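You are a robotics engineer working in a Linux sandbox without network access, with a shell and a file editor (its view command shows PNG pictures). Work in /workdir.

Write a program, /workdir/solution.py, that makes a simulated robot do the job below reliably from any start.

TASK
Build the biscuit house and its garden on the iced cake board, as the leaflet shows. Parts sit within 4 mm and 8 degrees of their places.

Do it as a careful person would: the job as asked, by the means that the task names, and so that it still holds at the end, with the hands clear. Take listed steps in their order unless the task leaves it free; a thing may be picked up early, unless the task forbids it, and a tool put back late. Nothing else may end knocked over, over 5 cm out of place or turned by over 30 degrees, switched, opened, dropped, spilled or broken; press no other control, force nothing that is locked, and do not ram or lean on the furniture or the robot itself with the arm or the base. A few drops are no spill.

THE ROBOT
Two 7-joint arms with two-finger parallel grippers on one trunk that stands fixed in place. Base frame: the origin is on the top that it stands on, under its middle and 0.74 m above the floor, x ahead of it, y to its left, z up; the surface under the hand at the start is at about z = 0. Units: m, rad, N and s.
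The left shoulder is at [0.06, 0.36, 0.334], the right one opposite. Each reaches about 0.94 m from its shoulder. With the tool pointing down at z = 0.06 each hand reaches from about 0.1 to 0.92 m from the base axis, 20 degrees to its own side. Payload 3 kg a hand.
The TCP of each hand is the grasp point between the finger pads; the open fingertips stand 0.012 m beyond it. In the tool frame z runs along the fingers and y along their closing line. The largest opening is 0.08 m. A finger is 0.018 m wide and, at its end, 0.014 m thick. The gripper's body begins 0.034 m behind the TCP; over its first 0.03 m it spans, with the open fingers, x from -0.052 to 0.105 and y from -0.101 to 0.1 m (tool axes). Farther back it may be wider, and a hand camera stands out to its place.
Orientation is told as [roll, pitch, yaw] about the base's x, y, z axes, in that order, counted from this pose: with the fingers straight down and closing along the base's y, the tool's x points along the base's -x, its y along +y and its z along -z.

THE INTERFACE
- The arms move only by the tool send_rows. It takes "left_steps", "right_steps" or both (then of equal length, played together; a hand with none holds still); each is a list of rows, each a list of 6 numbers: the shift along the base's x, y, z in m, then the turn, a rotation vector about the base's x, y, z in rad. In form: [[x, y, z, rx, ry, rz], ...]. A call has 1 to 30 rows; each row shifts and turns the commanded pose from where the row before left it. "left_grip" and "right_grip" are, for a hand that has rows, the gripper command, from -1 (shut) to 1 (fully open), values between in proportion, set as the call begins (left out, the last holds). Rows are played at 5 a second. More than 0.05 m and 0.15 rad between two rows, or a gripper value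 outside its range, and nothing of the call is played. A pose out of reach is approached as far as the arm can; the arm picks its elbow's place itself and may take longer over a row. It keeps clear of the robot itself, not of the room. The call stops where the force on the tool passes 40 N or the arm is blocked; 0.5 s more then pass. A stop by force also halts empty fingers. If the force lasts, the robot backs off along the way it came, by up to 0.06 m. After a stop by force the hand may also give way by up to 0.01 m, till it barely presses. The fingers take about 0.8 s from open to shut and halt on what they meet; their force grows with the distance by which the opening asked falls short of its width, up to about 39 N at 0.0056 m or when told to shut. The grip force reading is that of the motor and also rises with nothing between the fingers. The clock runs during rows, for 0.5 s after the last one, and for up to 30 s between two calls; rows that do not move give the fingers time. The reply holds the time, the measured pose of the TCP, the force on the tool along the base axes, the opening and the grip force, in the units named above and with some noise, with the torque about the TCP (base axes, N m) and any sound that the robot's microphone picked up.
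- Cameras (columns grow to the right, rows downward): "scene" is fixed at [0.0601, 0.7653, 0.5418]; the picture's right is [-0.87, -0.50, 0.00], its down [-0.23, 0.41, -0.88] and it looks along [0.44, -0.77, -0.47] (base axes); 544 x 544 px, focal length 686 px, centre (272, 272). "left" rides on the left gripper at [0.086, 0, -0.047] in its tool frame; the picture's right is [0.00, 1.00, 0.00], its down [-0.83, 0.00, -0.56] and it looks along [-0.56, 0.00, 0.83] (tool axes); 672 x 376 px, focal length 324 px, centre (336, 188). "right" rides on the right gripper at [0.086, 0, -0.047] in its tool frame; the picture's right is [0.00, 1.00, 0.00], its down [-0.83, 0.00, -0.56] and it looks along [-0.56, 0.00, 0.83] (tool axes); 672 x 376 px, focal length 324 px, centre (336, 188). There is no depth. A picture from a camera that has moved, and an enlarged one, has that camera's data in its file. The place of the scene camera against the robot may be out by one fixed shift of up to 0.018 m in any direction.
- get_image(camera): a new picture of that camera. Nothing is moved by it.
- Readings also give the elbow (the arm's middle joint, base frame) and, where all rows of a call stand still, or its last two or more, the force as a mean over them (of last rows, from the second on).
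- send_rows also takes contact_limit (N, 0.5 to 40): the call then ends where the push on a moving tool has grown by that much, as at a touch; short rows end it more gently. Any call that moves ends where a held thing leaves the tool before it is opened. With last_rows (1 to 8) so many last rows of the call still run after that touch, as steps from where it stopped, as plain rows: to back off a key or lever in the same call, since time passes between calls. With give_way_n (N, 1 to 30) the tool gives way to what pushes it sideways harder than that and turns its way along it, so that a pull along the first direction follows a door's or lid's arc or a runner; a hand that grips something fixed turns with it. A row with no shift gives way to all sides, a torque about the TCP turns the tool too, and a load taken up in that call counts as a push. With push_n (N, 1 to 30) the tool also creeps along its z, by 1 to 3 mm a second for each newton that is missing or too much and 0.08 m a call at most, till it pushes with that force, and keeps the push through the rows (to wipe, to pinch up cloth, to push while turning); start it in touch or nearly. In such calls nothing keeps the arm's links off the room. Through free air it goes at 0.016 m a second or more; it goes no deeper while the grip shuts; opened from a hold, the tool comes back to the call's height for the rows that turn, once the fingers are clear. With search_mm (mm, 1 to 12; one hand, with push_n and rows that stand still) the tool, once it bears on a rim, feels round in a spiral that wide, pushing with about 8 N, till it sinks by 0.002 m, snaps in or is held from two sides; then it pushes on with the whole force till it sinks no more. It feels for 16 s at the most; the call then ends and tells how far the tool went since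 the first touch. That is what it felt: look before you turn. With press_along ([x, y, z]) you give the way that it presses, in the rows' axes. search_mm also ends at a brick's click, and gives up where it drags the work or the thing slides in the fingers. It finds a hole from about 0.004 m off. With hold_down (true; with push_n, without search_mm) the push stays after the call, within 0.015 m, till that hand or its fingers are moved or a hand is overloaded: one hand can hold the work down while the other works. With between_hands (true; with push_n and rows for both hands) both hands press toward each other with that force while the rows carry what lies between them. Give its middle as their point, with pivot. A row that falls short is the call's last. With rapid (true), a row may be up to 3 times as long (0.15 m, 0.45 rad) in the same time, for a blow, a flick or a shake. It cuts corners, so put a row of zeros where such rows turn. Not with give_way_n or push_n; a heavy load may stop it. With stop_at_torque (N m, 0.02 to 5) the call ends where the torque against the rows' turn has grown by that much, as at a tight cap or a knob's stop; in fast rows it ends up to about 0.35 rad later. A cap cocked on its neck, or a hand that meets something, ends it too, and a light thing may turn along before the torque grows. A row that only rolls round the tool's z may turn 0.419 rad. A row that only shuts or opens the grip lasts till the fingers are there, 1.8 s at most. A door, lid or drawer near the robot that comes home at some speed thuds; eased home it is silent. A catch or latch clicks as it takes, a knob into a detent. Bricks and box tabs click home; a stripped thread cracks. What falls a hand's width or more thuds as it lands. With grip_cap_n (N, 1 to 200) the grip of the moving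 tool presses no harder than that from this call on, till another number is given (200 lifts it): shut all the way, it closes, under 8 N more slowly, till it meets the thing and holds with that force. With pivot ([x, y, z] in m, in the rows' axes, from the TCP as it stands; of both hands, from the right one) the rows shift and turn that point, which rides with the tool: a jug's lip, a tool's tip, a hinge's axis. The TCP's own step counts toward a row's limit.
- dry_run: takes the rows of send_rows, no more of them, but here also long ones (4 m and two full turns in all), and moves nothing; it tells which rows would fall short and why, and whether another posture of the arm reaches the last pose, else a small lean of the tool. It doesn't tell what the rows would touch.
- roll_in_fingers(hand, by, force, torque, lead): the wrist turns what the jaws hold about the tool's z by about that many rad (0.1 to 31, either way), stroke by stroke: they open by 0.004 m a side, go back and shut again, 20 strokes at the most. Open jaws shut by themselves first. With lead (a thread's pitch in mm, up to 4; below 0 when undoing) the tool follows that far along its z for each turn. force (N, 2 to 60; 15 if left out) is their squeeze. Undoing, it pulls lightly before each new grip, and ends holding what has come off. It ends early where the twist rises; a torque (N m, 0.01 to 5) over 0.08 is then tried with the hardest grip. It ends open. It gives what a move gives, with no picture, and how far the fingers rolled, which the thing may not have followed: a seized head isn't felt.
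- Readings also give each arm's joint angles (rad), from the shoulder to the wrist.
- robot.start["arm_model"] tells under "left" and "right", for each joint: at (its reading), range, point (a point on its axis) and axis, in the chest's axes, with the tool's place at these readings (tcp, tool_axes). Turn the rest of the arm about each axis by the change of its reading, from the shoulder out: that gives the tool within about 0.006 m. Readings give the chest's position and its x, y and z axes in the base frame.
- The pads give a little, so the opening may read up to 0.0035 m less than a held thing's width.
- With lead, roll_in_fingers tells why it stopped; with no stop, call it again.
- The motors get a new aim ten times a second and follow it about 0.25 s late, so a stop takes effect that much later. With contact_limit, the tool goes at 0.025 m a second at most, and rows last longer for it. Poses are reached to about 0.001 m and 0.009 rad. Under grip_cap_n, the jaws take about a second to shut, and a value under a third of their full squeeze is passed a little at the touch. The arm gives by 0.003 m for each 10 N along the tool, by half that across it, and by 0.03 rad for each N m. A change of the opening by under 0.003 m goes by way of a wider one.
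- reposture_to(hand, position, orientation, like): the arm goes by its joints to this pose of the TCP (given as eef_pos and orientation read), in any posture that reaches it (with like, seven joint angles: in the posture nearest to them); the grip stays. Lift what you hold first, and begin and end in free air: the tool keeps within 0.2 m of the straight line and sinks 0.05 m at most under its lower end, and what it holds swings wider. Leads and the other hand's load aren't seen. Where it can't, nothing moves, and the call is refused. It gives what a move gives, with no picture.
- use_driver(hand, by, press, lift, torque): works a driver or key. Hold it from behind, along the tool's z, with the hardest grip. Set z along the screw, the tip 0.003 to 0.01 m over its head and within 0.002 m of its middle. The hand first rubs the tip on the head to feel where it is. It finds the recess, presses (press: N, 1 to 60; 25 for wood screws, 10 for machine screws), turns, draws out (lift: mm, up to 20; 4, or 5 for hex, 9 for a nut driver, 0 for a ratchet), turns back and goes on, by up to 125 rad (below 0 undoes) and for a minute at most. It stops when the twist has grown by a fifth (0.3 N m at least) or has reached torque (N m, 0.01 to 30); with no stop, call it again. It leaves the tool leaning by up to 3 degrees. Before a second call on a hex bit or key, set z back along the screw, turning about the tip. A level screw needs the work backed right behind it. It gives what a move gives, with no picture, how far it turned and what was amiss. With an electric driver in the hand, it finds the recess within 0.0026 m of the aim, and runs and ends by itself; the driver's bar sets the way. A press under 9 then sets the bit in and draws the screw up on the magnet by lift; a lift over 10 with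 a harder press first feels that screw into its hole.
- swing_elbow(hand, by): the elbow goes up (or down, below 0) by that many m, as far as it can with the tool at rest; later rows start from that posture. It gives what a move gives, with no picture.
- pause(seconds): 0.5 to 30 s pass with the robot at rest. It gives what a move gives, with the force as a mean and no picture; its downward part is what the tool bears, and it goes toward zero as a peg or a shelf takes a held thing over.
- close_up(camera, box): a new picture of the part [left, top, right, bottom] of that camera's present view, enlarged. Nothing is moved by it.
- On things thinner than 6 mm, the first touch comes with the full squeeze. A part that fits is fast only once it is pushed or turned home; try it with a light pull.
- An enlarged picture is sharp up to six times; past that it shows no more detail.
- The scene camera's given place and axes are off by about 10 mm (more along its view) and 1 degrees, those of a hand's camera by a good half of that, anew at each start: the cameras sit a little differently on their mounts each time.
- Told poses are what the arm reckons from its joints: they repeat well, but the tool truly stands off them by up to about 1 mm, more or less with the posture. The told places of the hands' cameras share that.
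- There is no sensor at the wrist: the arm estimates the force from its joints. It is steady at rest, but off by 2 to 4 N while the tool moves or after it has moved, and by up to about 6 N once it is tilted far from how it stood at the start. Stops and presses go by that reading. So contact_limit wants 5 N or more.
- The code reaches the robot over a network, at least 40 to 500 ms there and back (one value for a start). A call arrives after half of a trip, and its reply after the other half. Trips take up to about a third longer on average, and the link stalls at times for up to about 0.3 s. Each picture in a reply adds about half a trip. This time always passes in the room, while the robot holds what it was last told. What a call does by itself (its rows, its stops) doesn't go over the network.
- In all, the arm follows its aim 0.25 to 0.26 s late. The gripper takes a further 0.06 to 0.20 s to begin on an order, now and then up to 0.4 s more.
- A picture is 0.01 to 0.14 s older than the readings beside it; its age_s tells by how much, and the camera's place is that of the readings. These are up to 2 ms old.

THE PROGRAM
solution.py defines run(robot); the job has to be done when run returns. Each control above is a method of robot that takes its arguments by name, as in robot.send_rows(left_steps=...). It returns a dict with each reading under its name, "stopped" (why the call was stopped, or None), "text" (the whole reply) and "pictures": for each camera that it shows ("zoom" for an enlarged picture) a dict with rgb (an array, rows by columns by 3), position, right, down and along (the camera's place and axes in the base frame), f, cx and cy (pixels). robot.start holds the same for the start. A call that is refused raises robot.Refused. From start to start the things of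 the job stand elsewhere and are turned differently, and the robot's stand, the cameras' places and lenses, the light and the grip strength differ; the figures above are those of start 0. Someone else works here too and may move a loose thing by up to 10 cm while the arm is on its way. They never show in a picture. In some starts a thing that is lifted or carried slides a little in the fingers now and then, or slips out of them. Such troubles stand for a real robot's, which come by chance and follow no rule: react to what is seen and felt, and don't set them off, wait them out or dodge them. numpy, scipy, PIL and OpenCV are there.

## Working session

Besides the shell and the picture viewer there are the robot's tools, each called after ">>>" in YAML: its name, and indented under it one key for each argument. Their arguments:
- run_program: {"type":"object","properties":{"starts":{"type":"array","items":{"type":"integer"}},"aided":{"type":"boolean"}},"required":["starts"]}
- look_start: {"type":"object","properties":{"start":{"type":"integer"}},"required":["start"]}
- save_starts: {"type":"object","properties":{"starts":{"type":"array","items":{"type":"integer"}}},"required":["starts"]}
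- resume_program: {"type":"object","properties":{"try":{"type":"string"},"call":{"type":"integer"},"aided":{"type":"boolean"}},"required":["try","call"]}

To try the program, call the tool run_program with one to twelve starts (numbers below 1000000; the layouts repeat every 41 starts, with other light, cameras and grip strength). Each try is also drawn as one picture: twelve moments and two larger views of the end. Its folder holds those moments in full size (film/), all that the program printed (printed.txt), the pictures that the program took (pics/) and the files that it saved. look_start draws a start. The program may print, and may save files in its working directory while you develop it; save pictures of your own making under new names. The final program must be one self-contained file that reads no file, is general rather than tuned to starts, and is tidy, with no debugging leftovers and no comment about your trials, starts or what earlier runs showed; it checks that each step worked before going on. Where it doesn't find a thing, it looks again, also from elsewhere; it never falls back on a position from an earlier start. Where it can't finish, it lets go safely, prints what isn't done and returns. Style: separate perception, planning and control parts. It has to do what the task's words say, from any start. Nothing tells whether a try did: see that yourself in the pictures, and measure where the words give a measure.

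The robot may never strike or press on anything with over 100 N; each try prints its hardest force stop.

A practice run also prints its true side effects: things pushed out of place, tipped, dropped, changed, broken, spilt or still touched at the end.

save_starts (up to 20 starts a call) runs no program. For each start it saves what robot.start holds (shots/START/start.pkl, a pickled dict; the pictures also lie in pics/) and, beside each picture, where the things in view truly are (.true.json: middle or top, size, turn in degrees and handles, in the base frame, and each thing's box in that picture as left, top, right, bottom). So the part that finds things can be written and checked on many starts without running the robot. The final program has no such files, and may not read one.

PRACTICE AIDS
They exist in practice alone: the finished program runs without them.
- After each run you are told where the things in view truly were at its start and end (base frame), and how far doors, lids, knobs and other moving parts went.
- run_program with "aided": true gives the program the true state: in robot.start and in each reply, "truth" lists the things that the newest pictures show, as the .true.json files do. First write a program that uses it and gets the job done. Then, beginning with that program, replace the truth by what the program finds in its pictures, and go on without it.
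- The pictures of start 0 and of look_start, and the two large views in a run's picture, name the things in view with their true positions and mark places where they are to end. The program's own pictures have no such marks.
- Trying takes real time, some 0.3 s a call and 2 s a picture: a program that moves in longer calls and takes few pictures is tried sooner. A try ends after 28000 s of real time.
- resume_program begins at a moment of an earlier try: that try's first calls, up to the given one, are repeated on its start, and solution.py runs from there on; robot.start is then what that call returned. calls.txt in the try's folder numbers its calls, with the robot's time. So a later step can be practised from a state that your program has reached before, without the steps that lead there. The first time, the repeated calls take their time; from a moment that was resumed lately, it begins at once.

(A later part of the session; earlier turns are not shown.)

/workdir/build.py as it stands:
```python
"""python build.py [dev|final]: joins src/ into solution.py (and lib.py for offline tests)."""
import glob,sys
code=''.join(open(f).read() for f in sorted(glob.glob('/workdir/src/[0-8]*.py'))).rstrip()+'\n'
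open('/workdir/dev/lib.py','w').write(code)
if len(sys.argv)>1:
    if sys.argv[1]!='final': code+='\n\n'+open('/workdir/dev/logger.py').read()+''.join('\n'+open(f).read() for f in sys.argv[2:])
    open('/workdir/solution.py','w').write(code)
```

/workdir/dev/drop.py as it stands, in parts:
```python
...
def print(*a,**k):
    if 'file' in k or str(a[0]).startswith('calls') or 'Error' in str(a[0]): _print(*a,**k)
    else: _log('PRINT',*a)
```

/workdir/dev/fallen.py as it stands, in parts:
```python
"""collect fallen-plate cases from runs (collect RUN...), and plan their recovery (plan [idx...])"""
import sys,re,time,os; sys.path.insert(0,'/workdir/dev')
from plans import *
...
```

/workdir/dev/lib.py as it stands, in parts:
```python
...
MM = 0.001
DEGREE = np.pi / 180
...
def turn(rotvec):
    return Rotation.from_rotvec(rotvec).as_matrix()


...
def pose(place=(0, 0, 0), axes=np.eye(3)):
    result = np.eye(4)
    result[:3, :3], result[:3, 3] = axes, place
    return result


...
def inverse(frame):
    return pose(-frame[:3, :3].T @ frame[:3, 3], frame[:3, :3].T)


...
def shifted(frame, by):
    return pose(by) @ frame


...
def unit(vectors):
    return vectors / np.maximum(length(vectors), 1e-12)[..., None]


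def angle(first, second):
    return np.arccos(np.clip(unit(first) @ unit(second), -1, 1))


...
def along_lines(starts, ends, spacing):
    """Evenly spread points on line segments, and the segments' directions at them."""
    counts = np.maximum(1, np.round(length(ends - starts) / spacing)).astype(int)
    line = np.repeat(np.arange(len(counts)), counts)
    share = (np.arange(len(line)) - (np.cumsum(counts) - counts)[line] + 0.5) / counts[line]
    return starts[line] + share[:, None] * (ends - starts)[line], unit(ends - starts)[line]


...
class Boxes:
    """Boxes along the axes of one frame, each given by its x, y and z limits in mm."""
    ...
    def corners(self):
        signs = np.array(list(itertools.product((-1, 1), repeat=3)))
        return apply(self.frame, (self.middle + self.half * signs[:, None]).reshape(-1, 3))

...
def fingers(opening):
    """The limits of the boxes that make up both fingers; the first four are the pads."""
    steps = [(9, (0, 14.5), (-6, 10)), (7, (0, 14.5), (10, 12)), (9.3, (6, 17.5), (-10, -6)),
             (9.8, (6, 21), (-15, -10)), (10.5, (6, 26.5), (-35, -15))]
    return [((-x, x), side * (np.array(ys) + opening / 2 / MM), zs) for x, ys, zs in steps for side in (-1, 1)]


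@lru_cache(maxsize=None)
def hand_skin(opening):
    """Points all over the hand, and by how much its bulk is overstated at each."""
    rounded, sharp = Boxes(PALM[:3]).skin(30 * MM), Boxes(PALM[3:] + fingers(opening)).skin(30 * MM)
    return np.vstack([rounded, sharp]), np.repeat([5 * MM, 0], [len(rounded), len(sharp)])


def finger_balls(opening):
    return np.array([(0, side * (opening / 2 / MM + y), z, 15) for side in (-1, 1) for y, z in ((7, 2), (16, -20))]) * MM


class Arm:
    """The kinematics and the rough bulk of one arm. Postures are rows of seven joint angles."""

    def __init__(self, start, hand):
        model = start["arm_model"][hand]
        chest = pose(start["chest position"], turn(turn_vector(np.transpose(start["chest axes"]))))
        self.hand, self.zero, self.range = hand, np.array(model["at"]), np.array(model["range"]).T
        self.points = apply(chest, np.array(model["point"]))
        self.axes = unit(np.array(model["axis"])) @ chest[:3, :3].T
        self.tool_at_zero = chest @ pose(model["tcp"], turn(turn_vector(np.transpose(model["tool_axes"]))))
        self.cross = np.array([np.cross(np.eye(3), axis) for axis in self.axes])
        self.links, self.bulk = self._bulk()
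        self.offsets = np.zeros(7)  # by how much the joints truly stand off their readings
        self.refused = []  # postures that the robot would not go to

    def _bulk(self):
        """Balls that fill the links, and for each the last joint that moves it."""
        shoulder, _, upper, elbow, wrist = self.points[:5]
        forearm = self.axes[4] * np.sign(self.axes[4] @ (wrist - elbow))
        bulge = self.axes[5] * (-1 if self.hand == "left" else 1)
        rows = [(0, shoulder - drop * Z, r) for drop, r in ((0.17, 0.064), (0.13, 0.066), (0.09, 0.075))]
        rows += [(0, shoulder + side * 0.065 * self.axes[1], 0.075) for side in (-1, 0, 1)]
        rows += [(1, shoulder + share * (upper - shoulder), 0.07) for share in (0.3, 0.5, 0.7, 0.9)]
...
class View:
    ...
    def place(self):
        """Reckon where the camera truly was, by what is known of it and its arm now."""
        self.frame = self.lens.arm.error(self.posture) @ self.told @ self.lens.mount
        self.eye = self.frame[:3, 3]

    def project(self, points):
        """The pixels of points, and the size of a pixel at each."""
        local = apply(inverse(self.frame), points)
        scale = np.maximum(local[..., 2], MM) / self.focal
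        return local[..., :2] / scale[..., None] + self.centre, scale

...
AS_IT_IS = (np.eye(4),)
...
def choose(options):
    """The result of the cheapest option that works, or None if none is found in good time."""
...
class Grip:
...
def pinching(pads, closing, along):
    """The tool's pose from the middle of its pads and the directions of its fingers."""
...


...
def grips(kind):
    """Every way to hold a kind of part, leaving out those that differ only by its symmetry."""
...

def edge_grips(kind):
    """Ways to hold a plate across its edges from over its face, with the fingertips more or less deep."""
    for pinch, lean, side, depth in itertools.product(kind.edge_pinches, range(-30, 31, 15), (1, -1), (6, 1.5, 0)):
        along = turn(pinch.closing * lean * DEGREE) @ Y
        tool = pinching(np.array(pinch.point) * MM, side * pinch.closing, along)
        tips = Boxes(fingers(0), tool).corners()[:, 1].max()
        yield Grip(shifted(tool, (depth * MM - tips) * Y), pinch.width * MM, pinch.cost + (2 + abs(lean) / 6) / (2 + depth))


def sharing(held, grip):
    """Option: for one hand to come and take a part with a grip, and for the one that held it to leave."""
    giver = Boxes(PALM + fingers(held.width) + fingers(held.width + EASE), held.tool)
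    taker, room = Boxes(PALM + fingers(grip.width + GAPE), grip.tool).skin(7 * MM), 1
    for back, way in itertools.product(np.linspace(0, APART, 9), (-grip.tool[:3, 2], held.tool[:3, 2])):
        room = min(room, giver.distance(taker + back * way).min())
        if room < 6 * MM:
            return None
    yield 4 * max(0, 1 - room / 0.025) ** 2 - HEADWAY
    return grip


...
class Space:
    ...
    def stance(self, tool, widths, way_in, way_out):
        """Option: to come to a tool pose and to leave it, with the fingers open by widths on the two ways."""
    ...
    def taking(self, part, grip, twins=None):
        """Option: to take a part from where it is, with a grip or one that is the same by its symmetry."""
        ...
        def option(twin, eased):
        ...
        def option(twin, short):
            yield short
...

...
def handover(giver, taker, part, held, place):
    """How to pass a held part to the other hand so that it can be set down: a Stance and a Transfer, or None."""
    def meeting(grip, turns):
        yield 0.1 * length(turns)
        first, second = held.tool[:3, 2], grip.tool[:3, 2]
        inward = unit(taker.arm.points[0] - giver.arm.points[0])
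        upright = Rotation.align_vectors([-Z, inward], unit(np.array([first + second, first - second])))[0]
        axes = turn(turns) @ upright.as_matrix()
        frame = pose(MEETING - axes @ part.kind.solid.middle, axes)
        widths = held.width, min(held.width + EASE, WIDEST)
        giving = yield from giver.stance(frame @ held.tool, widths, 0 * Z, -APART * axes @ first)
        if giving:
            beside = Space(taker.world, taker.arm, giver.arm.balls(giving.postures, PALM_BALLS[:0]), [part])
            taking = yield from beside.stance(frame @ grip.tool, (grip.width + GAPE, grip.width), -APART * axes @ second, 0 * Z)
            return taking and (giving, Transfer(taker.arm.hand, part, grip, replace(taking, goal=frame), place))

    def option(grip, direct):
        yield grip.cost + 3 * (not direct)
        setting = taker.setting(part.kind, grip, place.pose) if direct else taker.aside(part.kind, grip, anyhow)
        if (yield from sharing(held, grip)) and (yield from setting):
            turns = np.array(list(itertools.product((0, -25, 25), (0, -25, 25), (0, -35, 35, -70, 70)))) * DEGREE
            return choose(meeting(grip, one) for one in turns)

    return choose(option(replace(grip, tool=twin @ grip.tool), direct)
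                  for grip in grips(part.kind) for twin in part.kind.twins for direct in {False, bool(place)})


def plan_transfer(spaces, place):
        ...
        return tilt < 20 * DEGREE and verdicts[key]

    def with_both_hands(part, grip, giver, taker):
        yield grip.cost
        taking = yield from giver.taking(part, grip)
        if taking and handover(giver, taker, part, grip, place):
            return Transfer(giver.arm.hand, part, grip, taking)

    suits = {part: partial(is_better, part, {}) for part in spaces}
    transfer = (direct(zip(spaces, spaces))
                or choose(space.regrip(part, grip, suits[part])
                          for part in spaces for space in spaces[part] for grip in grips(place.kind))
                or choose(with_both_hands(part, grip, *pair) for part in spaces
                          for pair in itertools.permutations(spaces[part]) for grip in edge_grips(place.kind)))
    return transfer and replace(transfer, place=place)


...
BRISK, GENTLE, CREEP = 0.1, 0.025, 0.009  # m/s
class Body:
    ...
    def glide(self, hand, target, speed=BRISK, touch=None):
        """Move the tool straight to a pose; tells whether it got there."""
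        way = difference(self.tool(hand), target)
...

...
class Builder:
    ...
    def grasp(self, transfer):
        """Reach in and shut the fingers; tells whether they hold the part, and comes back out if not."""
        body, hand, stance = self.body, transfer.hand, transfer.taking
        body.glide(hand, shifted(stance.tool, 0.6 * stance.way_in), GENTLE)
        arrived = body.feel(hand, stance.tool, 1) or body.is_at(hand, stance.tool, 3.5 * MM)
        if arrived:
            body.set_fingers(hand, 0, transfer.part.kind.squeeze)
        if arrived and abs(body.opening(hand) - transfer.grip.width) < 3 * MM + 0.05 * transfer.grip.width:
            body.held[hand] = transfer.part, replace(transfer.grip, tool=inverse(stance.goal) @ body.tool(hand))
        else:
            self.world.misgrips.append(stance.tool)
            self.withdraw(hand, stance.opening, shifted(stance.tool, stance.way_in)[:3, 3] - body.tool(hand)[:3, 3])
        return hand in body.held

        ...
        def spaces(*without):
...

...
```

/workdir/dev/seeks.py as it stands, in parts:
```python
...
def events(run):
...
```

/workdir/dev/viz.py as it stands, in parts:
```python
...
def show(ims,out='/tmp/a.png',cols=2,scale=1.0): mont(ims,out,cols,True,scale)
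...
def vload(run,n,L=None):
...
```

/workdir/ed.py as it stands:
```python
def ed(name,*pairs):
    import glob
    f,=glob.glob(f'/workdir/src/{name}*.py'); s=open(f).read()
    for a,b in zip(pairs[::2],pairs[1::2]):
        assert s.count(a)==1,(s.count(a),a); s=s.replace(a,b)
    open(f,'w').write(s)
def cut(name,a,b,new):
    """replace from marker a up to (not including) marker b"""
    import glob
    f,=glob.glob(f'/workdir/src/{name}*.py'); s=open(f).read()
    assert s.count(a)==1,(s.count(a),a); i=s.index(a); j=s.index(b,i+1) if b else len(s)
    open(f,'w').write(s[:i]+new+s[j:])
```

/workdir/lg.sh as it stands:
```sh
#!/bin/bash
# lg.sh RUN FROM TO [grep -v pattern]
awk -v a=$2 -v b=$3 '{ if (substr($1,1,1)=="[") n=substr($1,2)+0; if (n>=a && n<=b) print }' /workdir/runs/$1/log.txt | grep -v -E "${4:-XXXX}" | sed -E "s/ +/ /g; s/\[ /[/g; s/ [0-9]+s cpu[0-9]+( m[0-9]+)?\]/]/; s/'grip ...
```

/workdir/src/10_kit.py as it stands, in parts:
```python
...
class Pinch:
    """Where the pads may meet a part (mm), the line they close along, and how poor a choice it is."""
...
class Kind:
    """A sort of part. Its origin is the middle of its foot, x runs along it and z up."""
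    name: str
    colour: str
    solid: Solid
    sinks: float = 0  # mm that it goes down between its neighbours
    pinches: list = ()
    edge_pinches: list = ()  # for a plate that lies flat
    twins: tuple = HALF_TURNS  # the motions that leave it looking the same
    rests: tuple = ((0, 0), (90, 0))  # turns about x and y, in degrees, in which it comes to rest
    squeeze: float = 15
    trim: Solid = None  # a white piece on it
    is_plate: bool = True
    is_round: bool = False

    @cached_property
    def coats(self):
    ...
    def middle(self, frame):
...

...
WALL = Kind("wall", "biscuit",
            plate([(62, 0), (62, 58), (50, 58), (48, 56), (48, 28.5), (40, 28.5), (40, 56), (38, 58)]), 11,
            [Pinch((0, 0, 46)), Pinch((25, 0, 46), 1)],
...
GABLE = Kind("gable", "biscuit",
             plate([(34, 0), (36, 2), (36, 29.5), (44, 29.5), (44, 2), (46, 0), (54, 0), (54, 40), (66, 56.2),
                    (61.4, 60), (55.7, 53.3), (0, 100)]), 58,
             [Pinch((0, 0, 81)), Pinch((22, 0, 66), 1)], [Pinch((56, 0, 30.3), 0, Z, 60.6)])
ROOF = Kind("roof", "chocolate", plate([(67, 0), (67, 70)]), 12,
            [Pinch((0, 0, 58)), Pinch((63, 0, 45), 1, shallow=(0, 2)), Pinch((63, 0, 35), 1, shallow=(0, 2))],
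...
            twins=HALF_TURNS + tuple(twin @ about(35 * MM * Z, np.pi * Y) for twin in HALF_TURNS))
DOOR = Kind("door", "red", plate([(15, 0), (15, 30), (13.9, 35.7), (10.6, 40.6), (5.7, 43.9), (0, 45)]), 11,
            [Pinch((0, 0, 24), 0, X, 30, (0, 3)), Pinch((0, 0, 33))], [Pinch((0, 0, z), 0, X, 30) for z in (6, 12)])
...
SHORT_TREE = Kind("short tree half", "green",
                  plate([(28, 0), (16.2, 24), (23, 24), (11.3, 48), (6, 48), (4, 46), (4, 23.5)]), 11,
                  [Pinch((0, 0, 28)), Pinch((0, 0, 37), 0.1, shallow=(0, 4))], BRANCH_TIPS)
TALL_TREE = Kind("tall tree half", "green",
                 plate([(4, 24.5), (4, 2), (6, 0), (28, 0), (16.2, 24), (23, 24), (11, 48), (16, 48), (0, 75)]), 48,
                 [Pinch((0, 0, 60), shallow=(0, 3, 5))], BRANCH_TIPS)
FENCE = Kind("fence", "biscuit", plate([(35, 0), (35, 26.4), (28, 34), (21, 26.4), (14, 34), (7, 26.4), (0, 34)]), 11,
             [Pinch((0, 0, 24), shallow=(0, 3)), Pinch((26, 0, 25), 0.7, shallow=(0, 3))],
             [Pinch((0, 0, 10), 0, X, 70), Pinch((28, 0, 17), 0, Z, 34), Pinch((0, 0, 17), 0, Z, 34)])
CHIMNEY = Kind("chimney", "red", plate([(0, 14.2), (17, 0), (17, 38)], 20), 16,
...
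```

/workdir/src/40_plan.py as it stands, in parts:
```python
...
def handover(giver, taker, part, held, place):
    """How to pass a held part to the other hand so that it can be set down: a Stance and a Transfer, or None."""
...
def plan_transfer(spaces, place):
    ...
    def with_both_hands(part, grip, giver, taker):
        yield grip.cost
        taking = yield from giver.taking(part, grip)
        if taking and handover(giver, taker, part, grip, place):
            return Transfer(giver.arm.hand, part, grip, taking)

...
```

```bash
cd /workdir && sed -n '/^def along_lines/,/^def prism/p' src/00_head.py; grep -n "^GRAIN" src/*
```

```text
def along_lines(starts, ends, spacing):
    """Evenly spread points on line segments, and the segments' directions at them."""
    counts = np.maximum(1, np.round(length(ends - starts) / spacing)).astype(int)
    line = np.repeat(np.arange(len(counts)), counts)
    share = (np.arange(len(line)) - (np.cumsum(counts) - counts)[line] + 0.5) / counts[line]
    return starts[line] + share[:, None] * (ends - starts)[line], unit(ends - starts)[line]


class Solid:
    """A closed mesh; its faces run anticlockwise as seen from outside."""

    def __init__(self, vertices, faces):
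        self.vertices, self.faces = vertices, [np.array(face) for face in faces]
        areas = np.array([np.cross(vertices[f], vertices[np.roll(f, -1)]).sum(0) / 2 for f in self.faces])
        rims = np.array([length(vertices[f] - vertices[np.roll(f, -1)]).sum() for f in self.faces])
        self.normals, self.broad = unit(areas), length(areas) / rims > 5 * MM
        self.anchors = vertices[[face[0] for face in faces]]
        owner = {(a, b): k for k, face in enumerate(self.faces) for a, b in zip(face, np.roll(face, -1))}
        self.edges = np.array([(a, b, k, owner[b, a]) for (a, b), k in owner.items()])
        self.middle = (vertices.max(0) + vertices.min(0)) / 2
        self.half = np.ptp(vertices, axis=0) / 2

    @cached_property
    def skin(self):
        """Points all over the surface."""
        a, b = self.edges[self.edges[:, 0] < self.edges[:, 1], :2].T
        points = [self.vertices, along_lines(self.vertices[a], self.vertices[b], GRAIN)[0]]
        for face, normal in zip(self.faces, self.normals):
            corners = self.vertices[face]
            first = unit(corners[1] - corners[0])
            axes = np.array([first, np.cross(normal, first)])
            flat = ((corners - corners[0]) @ axes.T / GRAIN).astype(np.float32)
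            grid = itertools.product(*(np.arange(low, high).tolist() for low, high in zip(flat.min(0), flat.max(0))))
            inner = [point for point in grid if cv2.pointPolygonTest(flat, point, True) > 0.3]
            points.append(corners[0] + np.reshape(inner, (-1, 2)) @ axes * GRAIN)
        return np.vstack(points)

    def outline(self, eye):
        """Points on the silhouette as seen from eye, and the direction out of it at each.

        The edges of a broad face that is seen at a glancing angle are left out, since its colour pales.
        """
        facing = ((eye - self.anchors) * self.normals).sum(1) > 0
        plain = facing & ~(self.broad & (self.normals @ unit(eye - self.middle) < 0.25))
        starts, ends = self.vertices[self.edges[plain[self.edges[:, 2]] & ~facing[self.edges[:, 3]], :2].T]
        shortening = length(np.cross(unit(ends - starts), unit(eye - starts)))
        points, tangents = along_lines(starts, ends, 1.5 * MM / (shortening + 0.01))
        outward = unit(np.cross(tangents, eye - points))
        axes = np.linalg.svd((self.middle - eye)[None])[2]

        def seen(places):
            local = (places - eye) @ axes.T
            return np.clip(local[:, 1:] / local[:, :1], -4, 4)

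        low, span = seen(self.vertices).min(0), np.ptp(seen(self.vertices), axis=0)
        corners, beside = (np.int32(10.5 + 280 * (seen(p) - low) / span) for p in (self.vertices, points + MM * outward))
        shadow = np.zeros((301, 301), np.uint8)
        for face in itertools.compress(self.faces, facing):
            cv2.fillPoly(shadow, [corners[face]], 1)
        clear = shadow[tuple(beside.clip(0, 300).T[::-1])] == 0
        return points[clear], outward[clear]


def prism(outline, thickness):
src/00_head.py:42:GRAIN = 3 * MM  # spacing of the points that stand for a surface
```

```bash
cd /workdir && cat > /tmp/e.py <<'E'
from ed import *
ed('10','    edge_pinches: list = ()  # for a plate that lies flat\n','',
''', Pinch((25, 0, 46), 1)],
            [Pinch((x, 0, 29), x / 100, Z, 58) for x in (0, 14, 28, 53, 59)])''',', Pinch((25, 0, 46), 1)])',
', [Pinch((56, 0, 30.3), 0, Z, 60.6)])',')',
'            [Pinch((x, 0, 35), x / 100, Z, 70) for x in (0, 15, 30, 45, 56, 64)],\n','',
', [Pinch((0, 0, z), 0, X, 30) for z in (6, 12)])',')',
'BRANCH_TIPS = [Pinch((0, 0, 3), 0, X, 54), Pinch((0, 0, 26), 0, X, 44)]\n','',
'shallow=(0, 4))], BRANCH_TIPS)','shallow=(0, 4))])','shallow=(0, 3, 5))], BRANCH_TIPS)','shallow=(0, 3, 5))])',
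'''shallow=(0, 3))],
             [Pinch((0, 0, 10), 0, X, 70), Pinch((28, 0, 17), 0, Z, 34), Pinch((0, 0, 17), 0, Z, 34)])''','shallow=(0, 3))])')
cut('40','def edge_grips(kind):','def sharing(','''@lru_cache(maxsize=None)
def edge_pinches(kind):
    """The pinches across a plate's edges in which both pads meet it squarely, and about opposite each other."""
    rim, result = along_lines(*kind.solid.vertices[kind.solid.edges[:, :2].T], MM)[0] / MM, []
    for axes in turn(np.outer(range(0, 180, 15), Y * DEGREE)):
        along, _, across = (rim @ axes).T
        for line in np.linspace(across.min() + 3, across.max() - 3, round(np.ptp(across) / 6)):
            narrow, pad, wide = (np.abs(across - line) < half for half in (5, 8, 11))
            slope = max((side * along[wide]).max() - (side * along[narrow]).max() for side in (1, -1))
            low, high = along[pad].min(), along[pad].max()
            first, second = (across[pad & (np.abs(along - end) < 0.6)] for end in (low, high))
            skew = np.abs(first[:, None] - second).min() / (high - low)
            if 20 < high - low < 72 and slope < 2.5 and skew < 0.2:
                cost = abs(line - across.mean()) / 80 + slope / 3 + 4 * skew
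                result.append(Pinch(axes @ ((low + high) / 2, 0, line), cost, axes @ X, round(high - low)))
    return result


def edge_grips(part):
    """Ways to hold a fallen plate across its edges, with the fingertips more or less deep; deeper at a raised edge."""
    under = -Y * np.sign(part.pose[2, 1])
    for pinch, lean, side, depth in itertools.product(edge_pinches(part.kind), range(-30, 31, 15), (1, -1), (6, 1.5, 0)):
        slant = np.clip(part.pose[2, :3] @ pinch.closing, -10 / pinch.width, 10 / pinch.width)
        for levelling in (0, slant) if abs(slant) > 0.04 and depth < 6 else (0,):
            closing = unit(pinch.closing + levelling * under)
            along = turn(closing * lean * DEGREE) @ unit(under - levelling * pinch.closing)
            tool = pinching(pinch.point * MM, side * closing, along)
            tips = (Boxes(fingers(0)[:4], tool).corners() @ under).max() - abs(levelling) * (pinch.width / 2 + 14.5) * MM
            cost = pinch.cost + (2 + abs(lean) / 6) / (2 + depth) + 2 * abs(levelling)
            yield Grip(shifted(tool, (depth * MM - tips) * under), pinch.width * MM, cost)


''')
ed('40','taking = yield from giver.taking(part, grip)\n','taking = yield from giver.taking(part, grip, AS_IT_IS)\n',
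'''for part in spaces
                          for pair in itertools.permutations(spaces[part]) for grip in edge_grips(place.kind)))''','''for part in spaces if part.kind.is_plate
                          for pair in itertools.permutations(spaces[part]) for grip in edge_grips(part)))''')
ed('60','''        body.glide(hand, shifted(stance.tool, 0.6 * stance.way_in), GENTLE)
''','')
E
python - < /tmp/e.py; python build.py; python - <<'E'
import sys; sys.path.insert(0,'/workdir/dev')
from viz import *
for k in (WALL,GABLE,ROOF,DOOR,SHORT_TREE,TALL_TREE,FENCE):
    P=edge_pinches(k); print(k.name,len(P),Counter(round(np.degrees(np.arctan2(-p.closing[2],p.closing[0]))) for p in P))
E
(timeout 560 python dev/fallen.py plan "[2,14,27,41,47,49,1,17]" > /tmp/f0 2>&1 &) ; timeout 560 python dev/fallen.py plan "[7,24,29,44,52,34,39,48]" > /tmp/f1 2>&1; sleep 5; sort -n /tmp/f0 /tmp/f1
```

```text
wall 53 Counter({90: 21, 75: 16, 105: 16})
gable 4 Counter({90: 2, 75: 1, 105: 1})
roof 22 Counter({90: 22})
door 39 Counter({0: 8, 15: 5, 90: 5, 165: 5, 75: 4, 105: 4, 45: 2, 60: 2, 120: 2, 135: 2})
short tree half 36 Counter({0: 5, 90: 5, 75: 4, 105: 4, 15: 3, 30: 3, 150: 3, 165: 3, 45: 2, 135: 2, 60: 1, 120: 1})
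tall tree half 24 Counter({0: 6, 15: 4, 165: 4, 30: 3, 150: 3, 45: 2, 135: 2})
fence 34 Counter({90: 12, 0: 6, 75: 5, 105: 5, 15: 1, 45: 1, 60: 1, 120: 1, 135: 1, 165: 1})
1 gable [ 62. 217.   2.] tilt 90 5s r edge[61. 13. 28.] lean23;
2 gable [ 85. 350.  -1.] tilt 86 15s NOPLAN
7 wall [-59. 302.   1.] tilt 114 44s NOPLAN
14 short [  68. -140.   20.] tilt 116 49s NOPLAN
17 short [  29. -270.   -2.] tilt 69 32s NOHANDOVER
24 door [-46. -70.   2.] tilt 100 21s l edge[-2. 13. -1.] lean15 door>[ 0.3  -0.24]; r;
27 short [  92. -286.   -9.] tilt 91 22s NOHANDOVER
29 wall [-166.  284.  -15.] tilt 99 22s r edge[46. 16. 29.] lean38;
34 wall [-94. 291.  10.] tilt 110 40s r edge[55. 12. 28.] lean30;
39 short [  37. -282.  -10.] tilt 90 20s r edge[-3. 11. 14.] lean0;
41 tall  [ 153. -117.    0.] tilt 128 8s l edge[19.  8.  2.] lean30;
44 wall [-132.  219.   -3.] tilt 103 5s r edge[ 0.  5. 28.] lean10;
47 short [ 94. -83.   9.] tilt 105 3s l edge[-3. 10. 14.] lean0;
49 tall  [ 129. -283.   -6.] tilt 95 7s l edge[19.  7.  2.] lean15;
52 wall [-170.  292.  -19.] tilt 94 143s NOPLAN
```

```bash
cd /workdir && cat > /tmp/e.py <<'E'
from ed import *
ed('40','''        if taking and handover(giver, taker, part, grip, place):
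            return''','''        if taking:
            held = replace(grip, tool=inverse(taking.goal) @ taking.tool)
            yield -np.inf if handover(giver, taker, part, held, place) else 1.5
            return''')
E
python - < /tmp/e.py; sed -i 's/yield -np.inf if handover/yield 0 if handover/' src/40_plan.py; python build.py; cat > /tmp/c.py <<'E'
import sys; sys.path.insert(0,'/workdir/dev')
from fallen import *
K=list(C); ims=[]
for i in eval(sys.argv[1]):
    run,call=K[i]; vs=dict(seeks.events(run))[call]; a,T=C[K[i]][1][-1]; c=KINDS[a].middle(T)
    for n in vs[:4:2] if len(sys.argv)<3 else vs[:4]:
        v=vload(run,n); u=np.clip(v.project(c[None])[0][0].astype(int),(130,110),(672-130,376-110)); ims.append(np.clip(v.rgb[u[1]-110:u[1]+110,u[0]-130:u[0]+130]*1.2,0,255).astype('u1'))
show(ims,cols=4,scale=1.2)
E
python /tmp/c.py "[14,48,52,24]"
```

```text
(no output)
```

View /tmp/a.png

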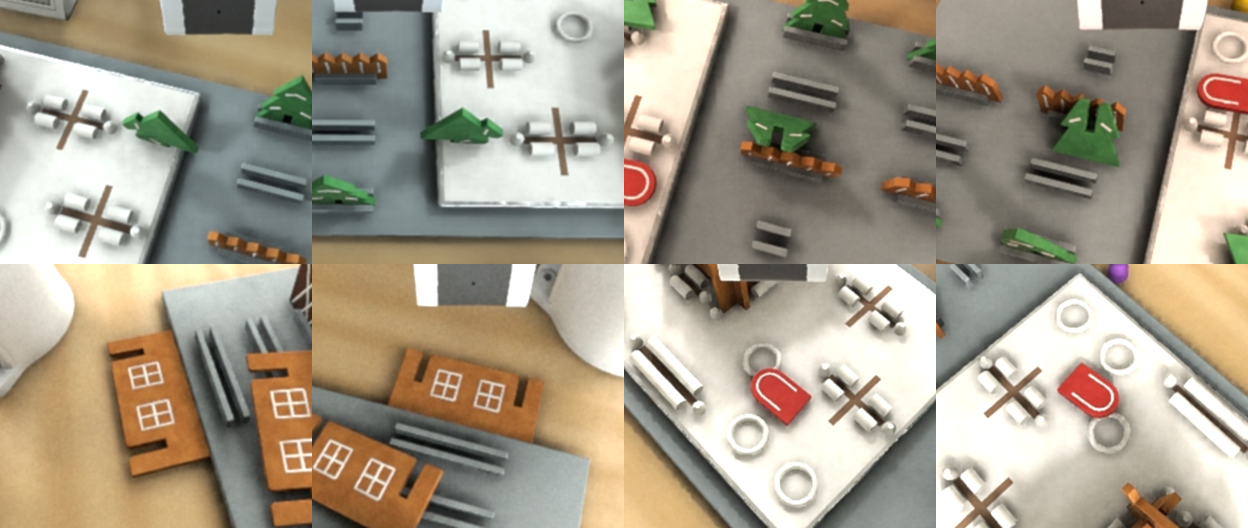

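```bash
cd /workdir && cat > /tmp/e.py <<'E'
from ed import *
cut('40','def edge_grips(part):','def sharing(','''def edge_grips(part):
    """Ways to hold a fallen plate across its edges, with the fingertips more or less deep; deeper at a raised edge."""
    under = -Y * np.sign(part.pose[2, 1])
    ways = [(lean, depth) for lean in range(-75, 76, 15) for depth in ((6, 1.5, 0) if abs(lean) <= 30 else (9,))]
    for pinch, (lean, depth), side in itertools.product(edge_pinches(part.kind), ways, (1, -1)):
        slant = np.clip(part.pose[2, :3] @ pinch.closing, -10 / pinch.width, 10 / pinch.width)
        for levelling in (0, slant) if abs(slant) > 0.04 and depth < 6 else (0,):
            closing = unit(pinch.closing + levelling * under)
            along = turn(closing * lean * DEGREE) @ unit(under - levelling * pinch.closing)
            if angle(part.pose[:3, :3] @ along, -Z) < 45 * DEGREE:
                tool = pinching(pinch.point * MM, side * closing, along)
                tips = (Boxes(fingers(0)[:4], tool).corners() @ under).max() - abs(levelling) * (pinch.width / 2 + 14.5) * MM
                cost = pinch.cost + (2 + abs(lean) / 6) / (2 + depth) + 2 * abs(levelling)
                yield Grip(shifted(tool, (depth * MM - tips) * under), pinch.width * MM, cost)


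def all_grips(kind):
    return [replace(grip, tool=twin @ grip.tool) for grip in grips(kind) for twin in kind.twins]


''')
ed('40','''    return choose(option(replace(grip, tool=twin @ grip.tool), direct)
                  for grip in grips(part.kind) for twin in part.kind.twins for direct in {False, bool(place)})''',
'''    return choose(option(grip, direct) for grip in all_grips(part.kind) for direct in {False, bool(place)})''',
'''                          for pair in itertools.permutations(spaces[part]) for grip in edge_grips(part)))''',
'''                          for grip in (*edge_grips(part), *all_grips(part.kind))
                          for pair in itertools.permutations(spaces[part])))''')
E
python - < /tmp/e.py; python build.py; (timeout 400 python dev/fallen.py plan "[14,48,17,27]" > /tmp/f0 2>&1 &) ; python dev/seeks.py 025; echo; ./lg.sh 025_start12 521 595 "view|repost" 170; sleep 30; cat /tmp/f0
```

```text
...
025_start12 222 [63] door [0.308, -0.075, 0.029] tilt 84: err 5 17 sup 0.83 n 260 3s ...
025_start12 833 [241] fence [0.335, -0.201, 0.013] tilt 90: err 1 6 sup 0.89 n 507 3s .
025_start15 122 [40] door [0.464, -0.187, 0.012] tilt 90: err 6 22 sup 0.66 n 217 2s ....
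025_start19 70 [28] wall [0.264, 0.086, 0.036] tilt 59: err 5 51 sup 0.90 n 590 6s ............
025_start23 181 [54] gable [0.483, 0.572, 0.014] tilt 99: None 2s .
025_start23 271 [79] door [0.315, -0.132, 0.026] tilt 90: err 5 18 sup 0.84 n 293 3s ..........
[521] !! come_to it slipped out of the fingers
[521] !! set_down it slipped out of the fingers
[521] !! advance it slipped out of the fingers
[521] PRINT At the chimney: it slipped out of the fingers.
[521] >> advance chimney 1
[521] >> seek 
[529] fit_resting chimney [538.5 -26.2 70.1] [177.5 -32.5 -18.7] sup 0.61 n 275 rough 0.57 doubt 3.67
[529] search chimney [538.5 -26.2 70.1] [177.5 -32.5 -18.7] sup 0.61 n 275 rough 0.57 doubt 3.67
[533] track roof [143, 144] [390.5 49.4 120.7] [132. 0.1 -0.3] sup 0.75 n 321 rough 0.39 doubt 0.68 moved [1.1 -1.2 1.7] [-3. -0.7 -0.7]
[535] track roof [143, 144, 145] [390.2 49.5 120.6] [131.7 0. -0.3] sup 0.78 n 405 rough 0.36 doubt 0.61 moved [0.9 -1.3 1.7] [-3.3 -0.6 -0.6]
[537] track roof [143, 144, 145, 146] [390.1 52.1 123.8] [131.1 0.1 -0.2] sup 0.83 n 585 rough 0.27 doubt 0.45 moved [0.8 -1. -2.5] [-3.9 -0.6 -0.7]
[543] fit_resting chimney [554.2 -31.2 38.1] [180. 0. 167.8] sup 0.25 n 30 rough 0.77 doubt 1.28
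[547] fit_resting chimney [554.2 -31.2 38.1] [180. 0. 167.8] sup 0.16 n 30 rough 0.86 doubt 1.28
[553] fit_resting chimney [554.2 -31.2 38.1] [180. 0. 167.8] sup 0.12 n 32 rough 0.89 doubt 1.25
[553] !! advance the chimney is not where it was
[553] PRINT At the chimney: the chimney is not where it was.
[553] >> advance chimney 1
[553] >> seek 
[566] fit_resting chimney [576.7 -5.9 10.5] [90.1 0. -11.4] sup 0.72 n 284 rough 0.44 doubt 0.47
[566] search chimney [576.7 -5.9 10.5] [90.1 0. -11.4] sup 0.72 n 284 rough 0.44 doubt 0.47
[574] track wall [155, 156] [391.2 95.5 22.4] [0.4 -0. -0.4] sup 1.00 n 88 rough 0.05 doubt 1.95 moved [0.1 0.2 -0.1] [0.6 0.1 -0.1]
[576] track wall [155, 156, 157] [391.5 96.2 22.6] [-2.2 -0.2 0.9] sup 0.93 n 100 rough 0.21 doubt 1.22 moved [0.4 0.9 0.1] [-2. -0.1 1.1]
[580] track roof [158, 159] [389.7 53.2 123.1] [130.3 -0.8 -0.8] sup 0.94 n 185 rough 0.12 doubt 1.27 moved [-0.4 -1.1 -0.4] [-0.8 0.2 1.1]
[585] fit_resting chimney [578.5 -5.1 10.3] [90. -0. -12.2] sup 0.48 n 92 rough 0.60 doubt 0.79
[588] fit_resting chimney [577.5 -5.3 10.5] [90. -0. -11.9] sup 0.66 n 194 rough 0.51 doubt 0.55
[592] fit_resting chimney [577.4 -5.4 10.6] [90. -0. -11.8] sup 0.54 n 215 rough 0.60 doubt 0.52
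[592] !! advance the chimney is not where it was
[592] PRINT At the chimney: the chimney is not where it was.
[592] >> advance chimney 1
[592] >> seek 
14 short [  68. -140.   20.] tilt 116 18s NOHANDOVER
48 short [  22. -223.    7.] tilt 40 33s r short>[ 0.18 -0.29]; l;
17 short [  29. -270.   -2.] tilt 69 66s l;
27 short [  92. -286.   -9.] tilt 91 45s r edge[-3. 12. 14.] lean0;
```

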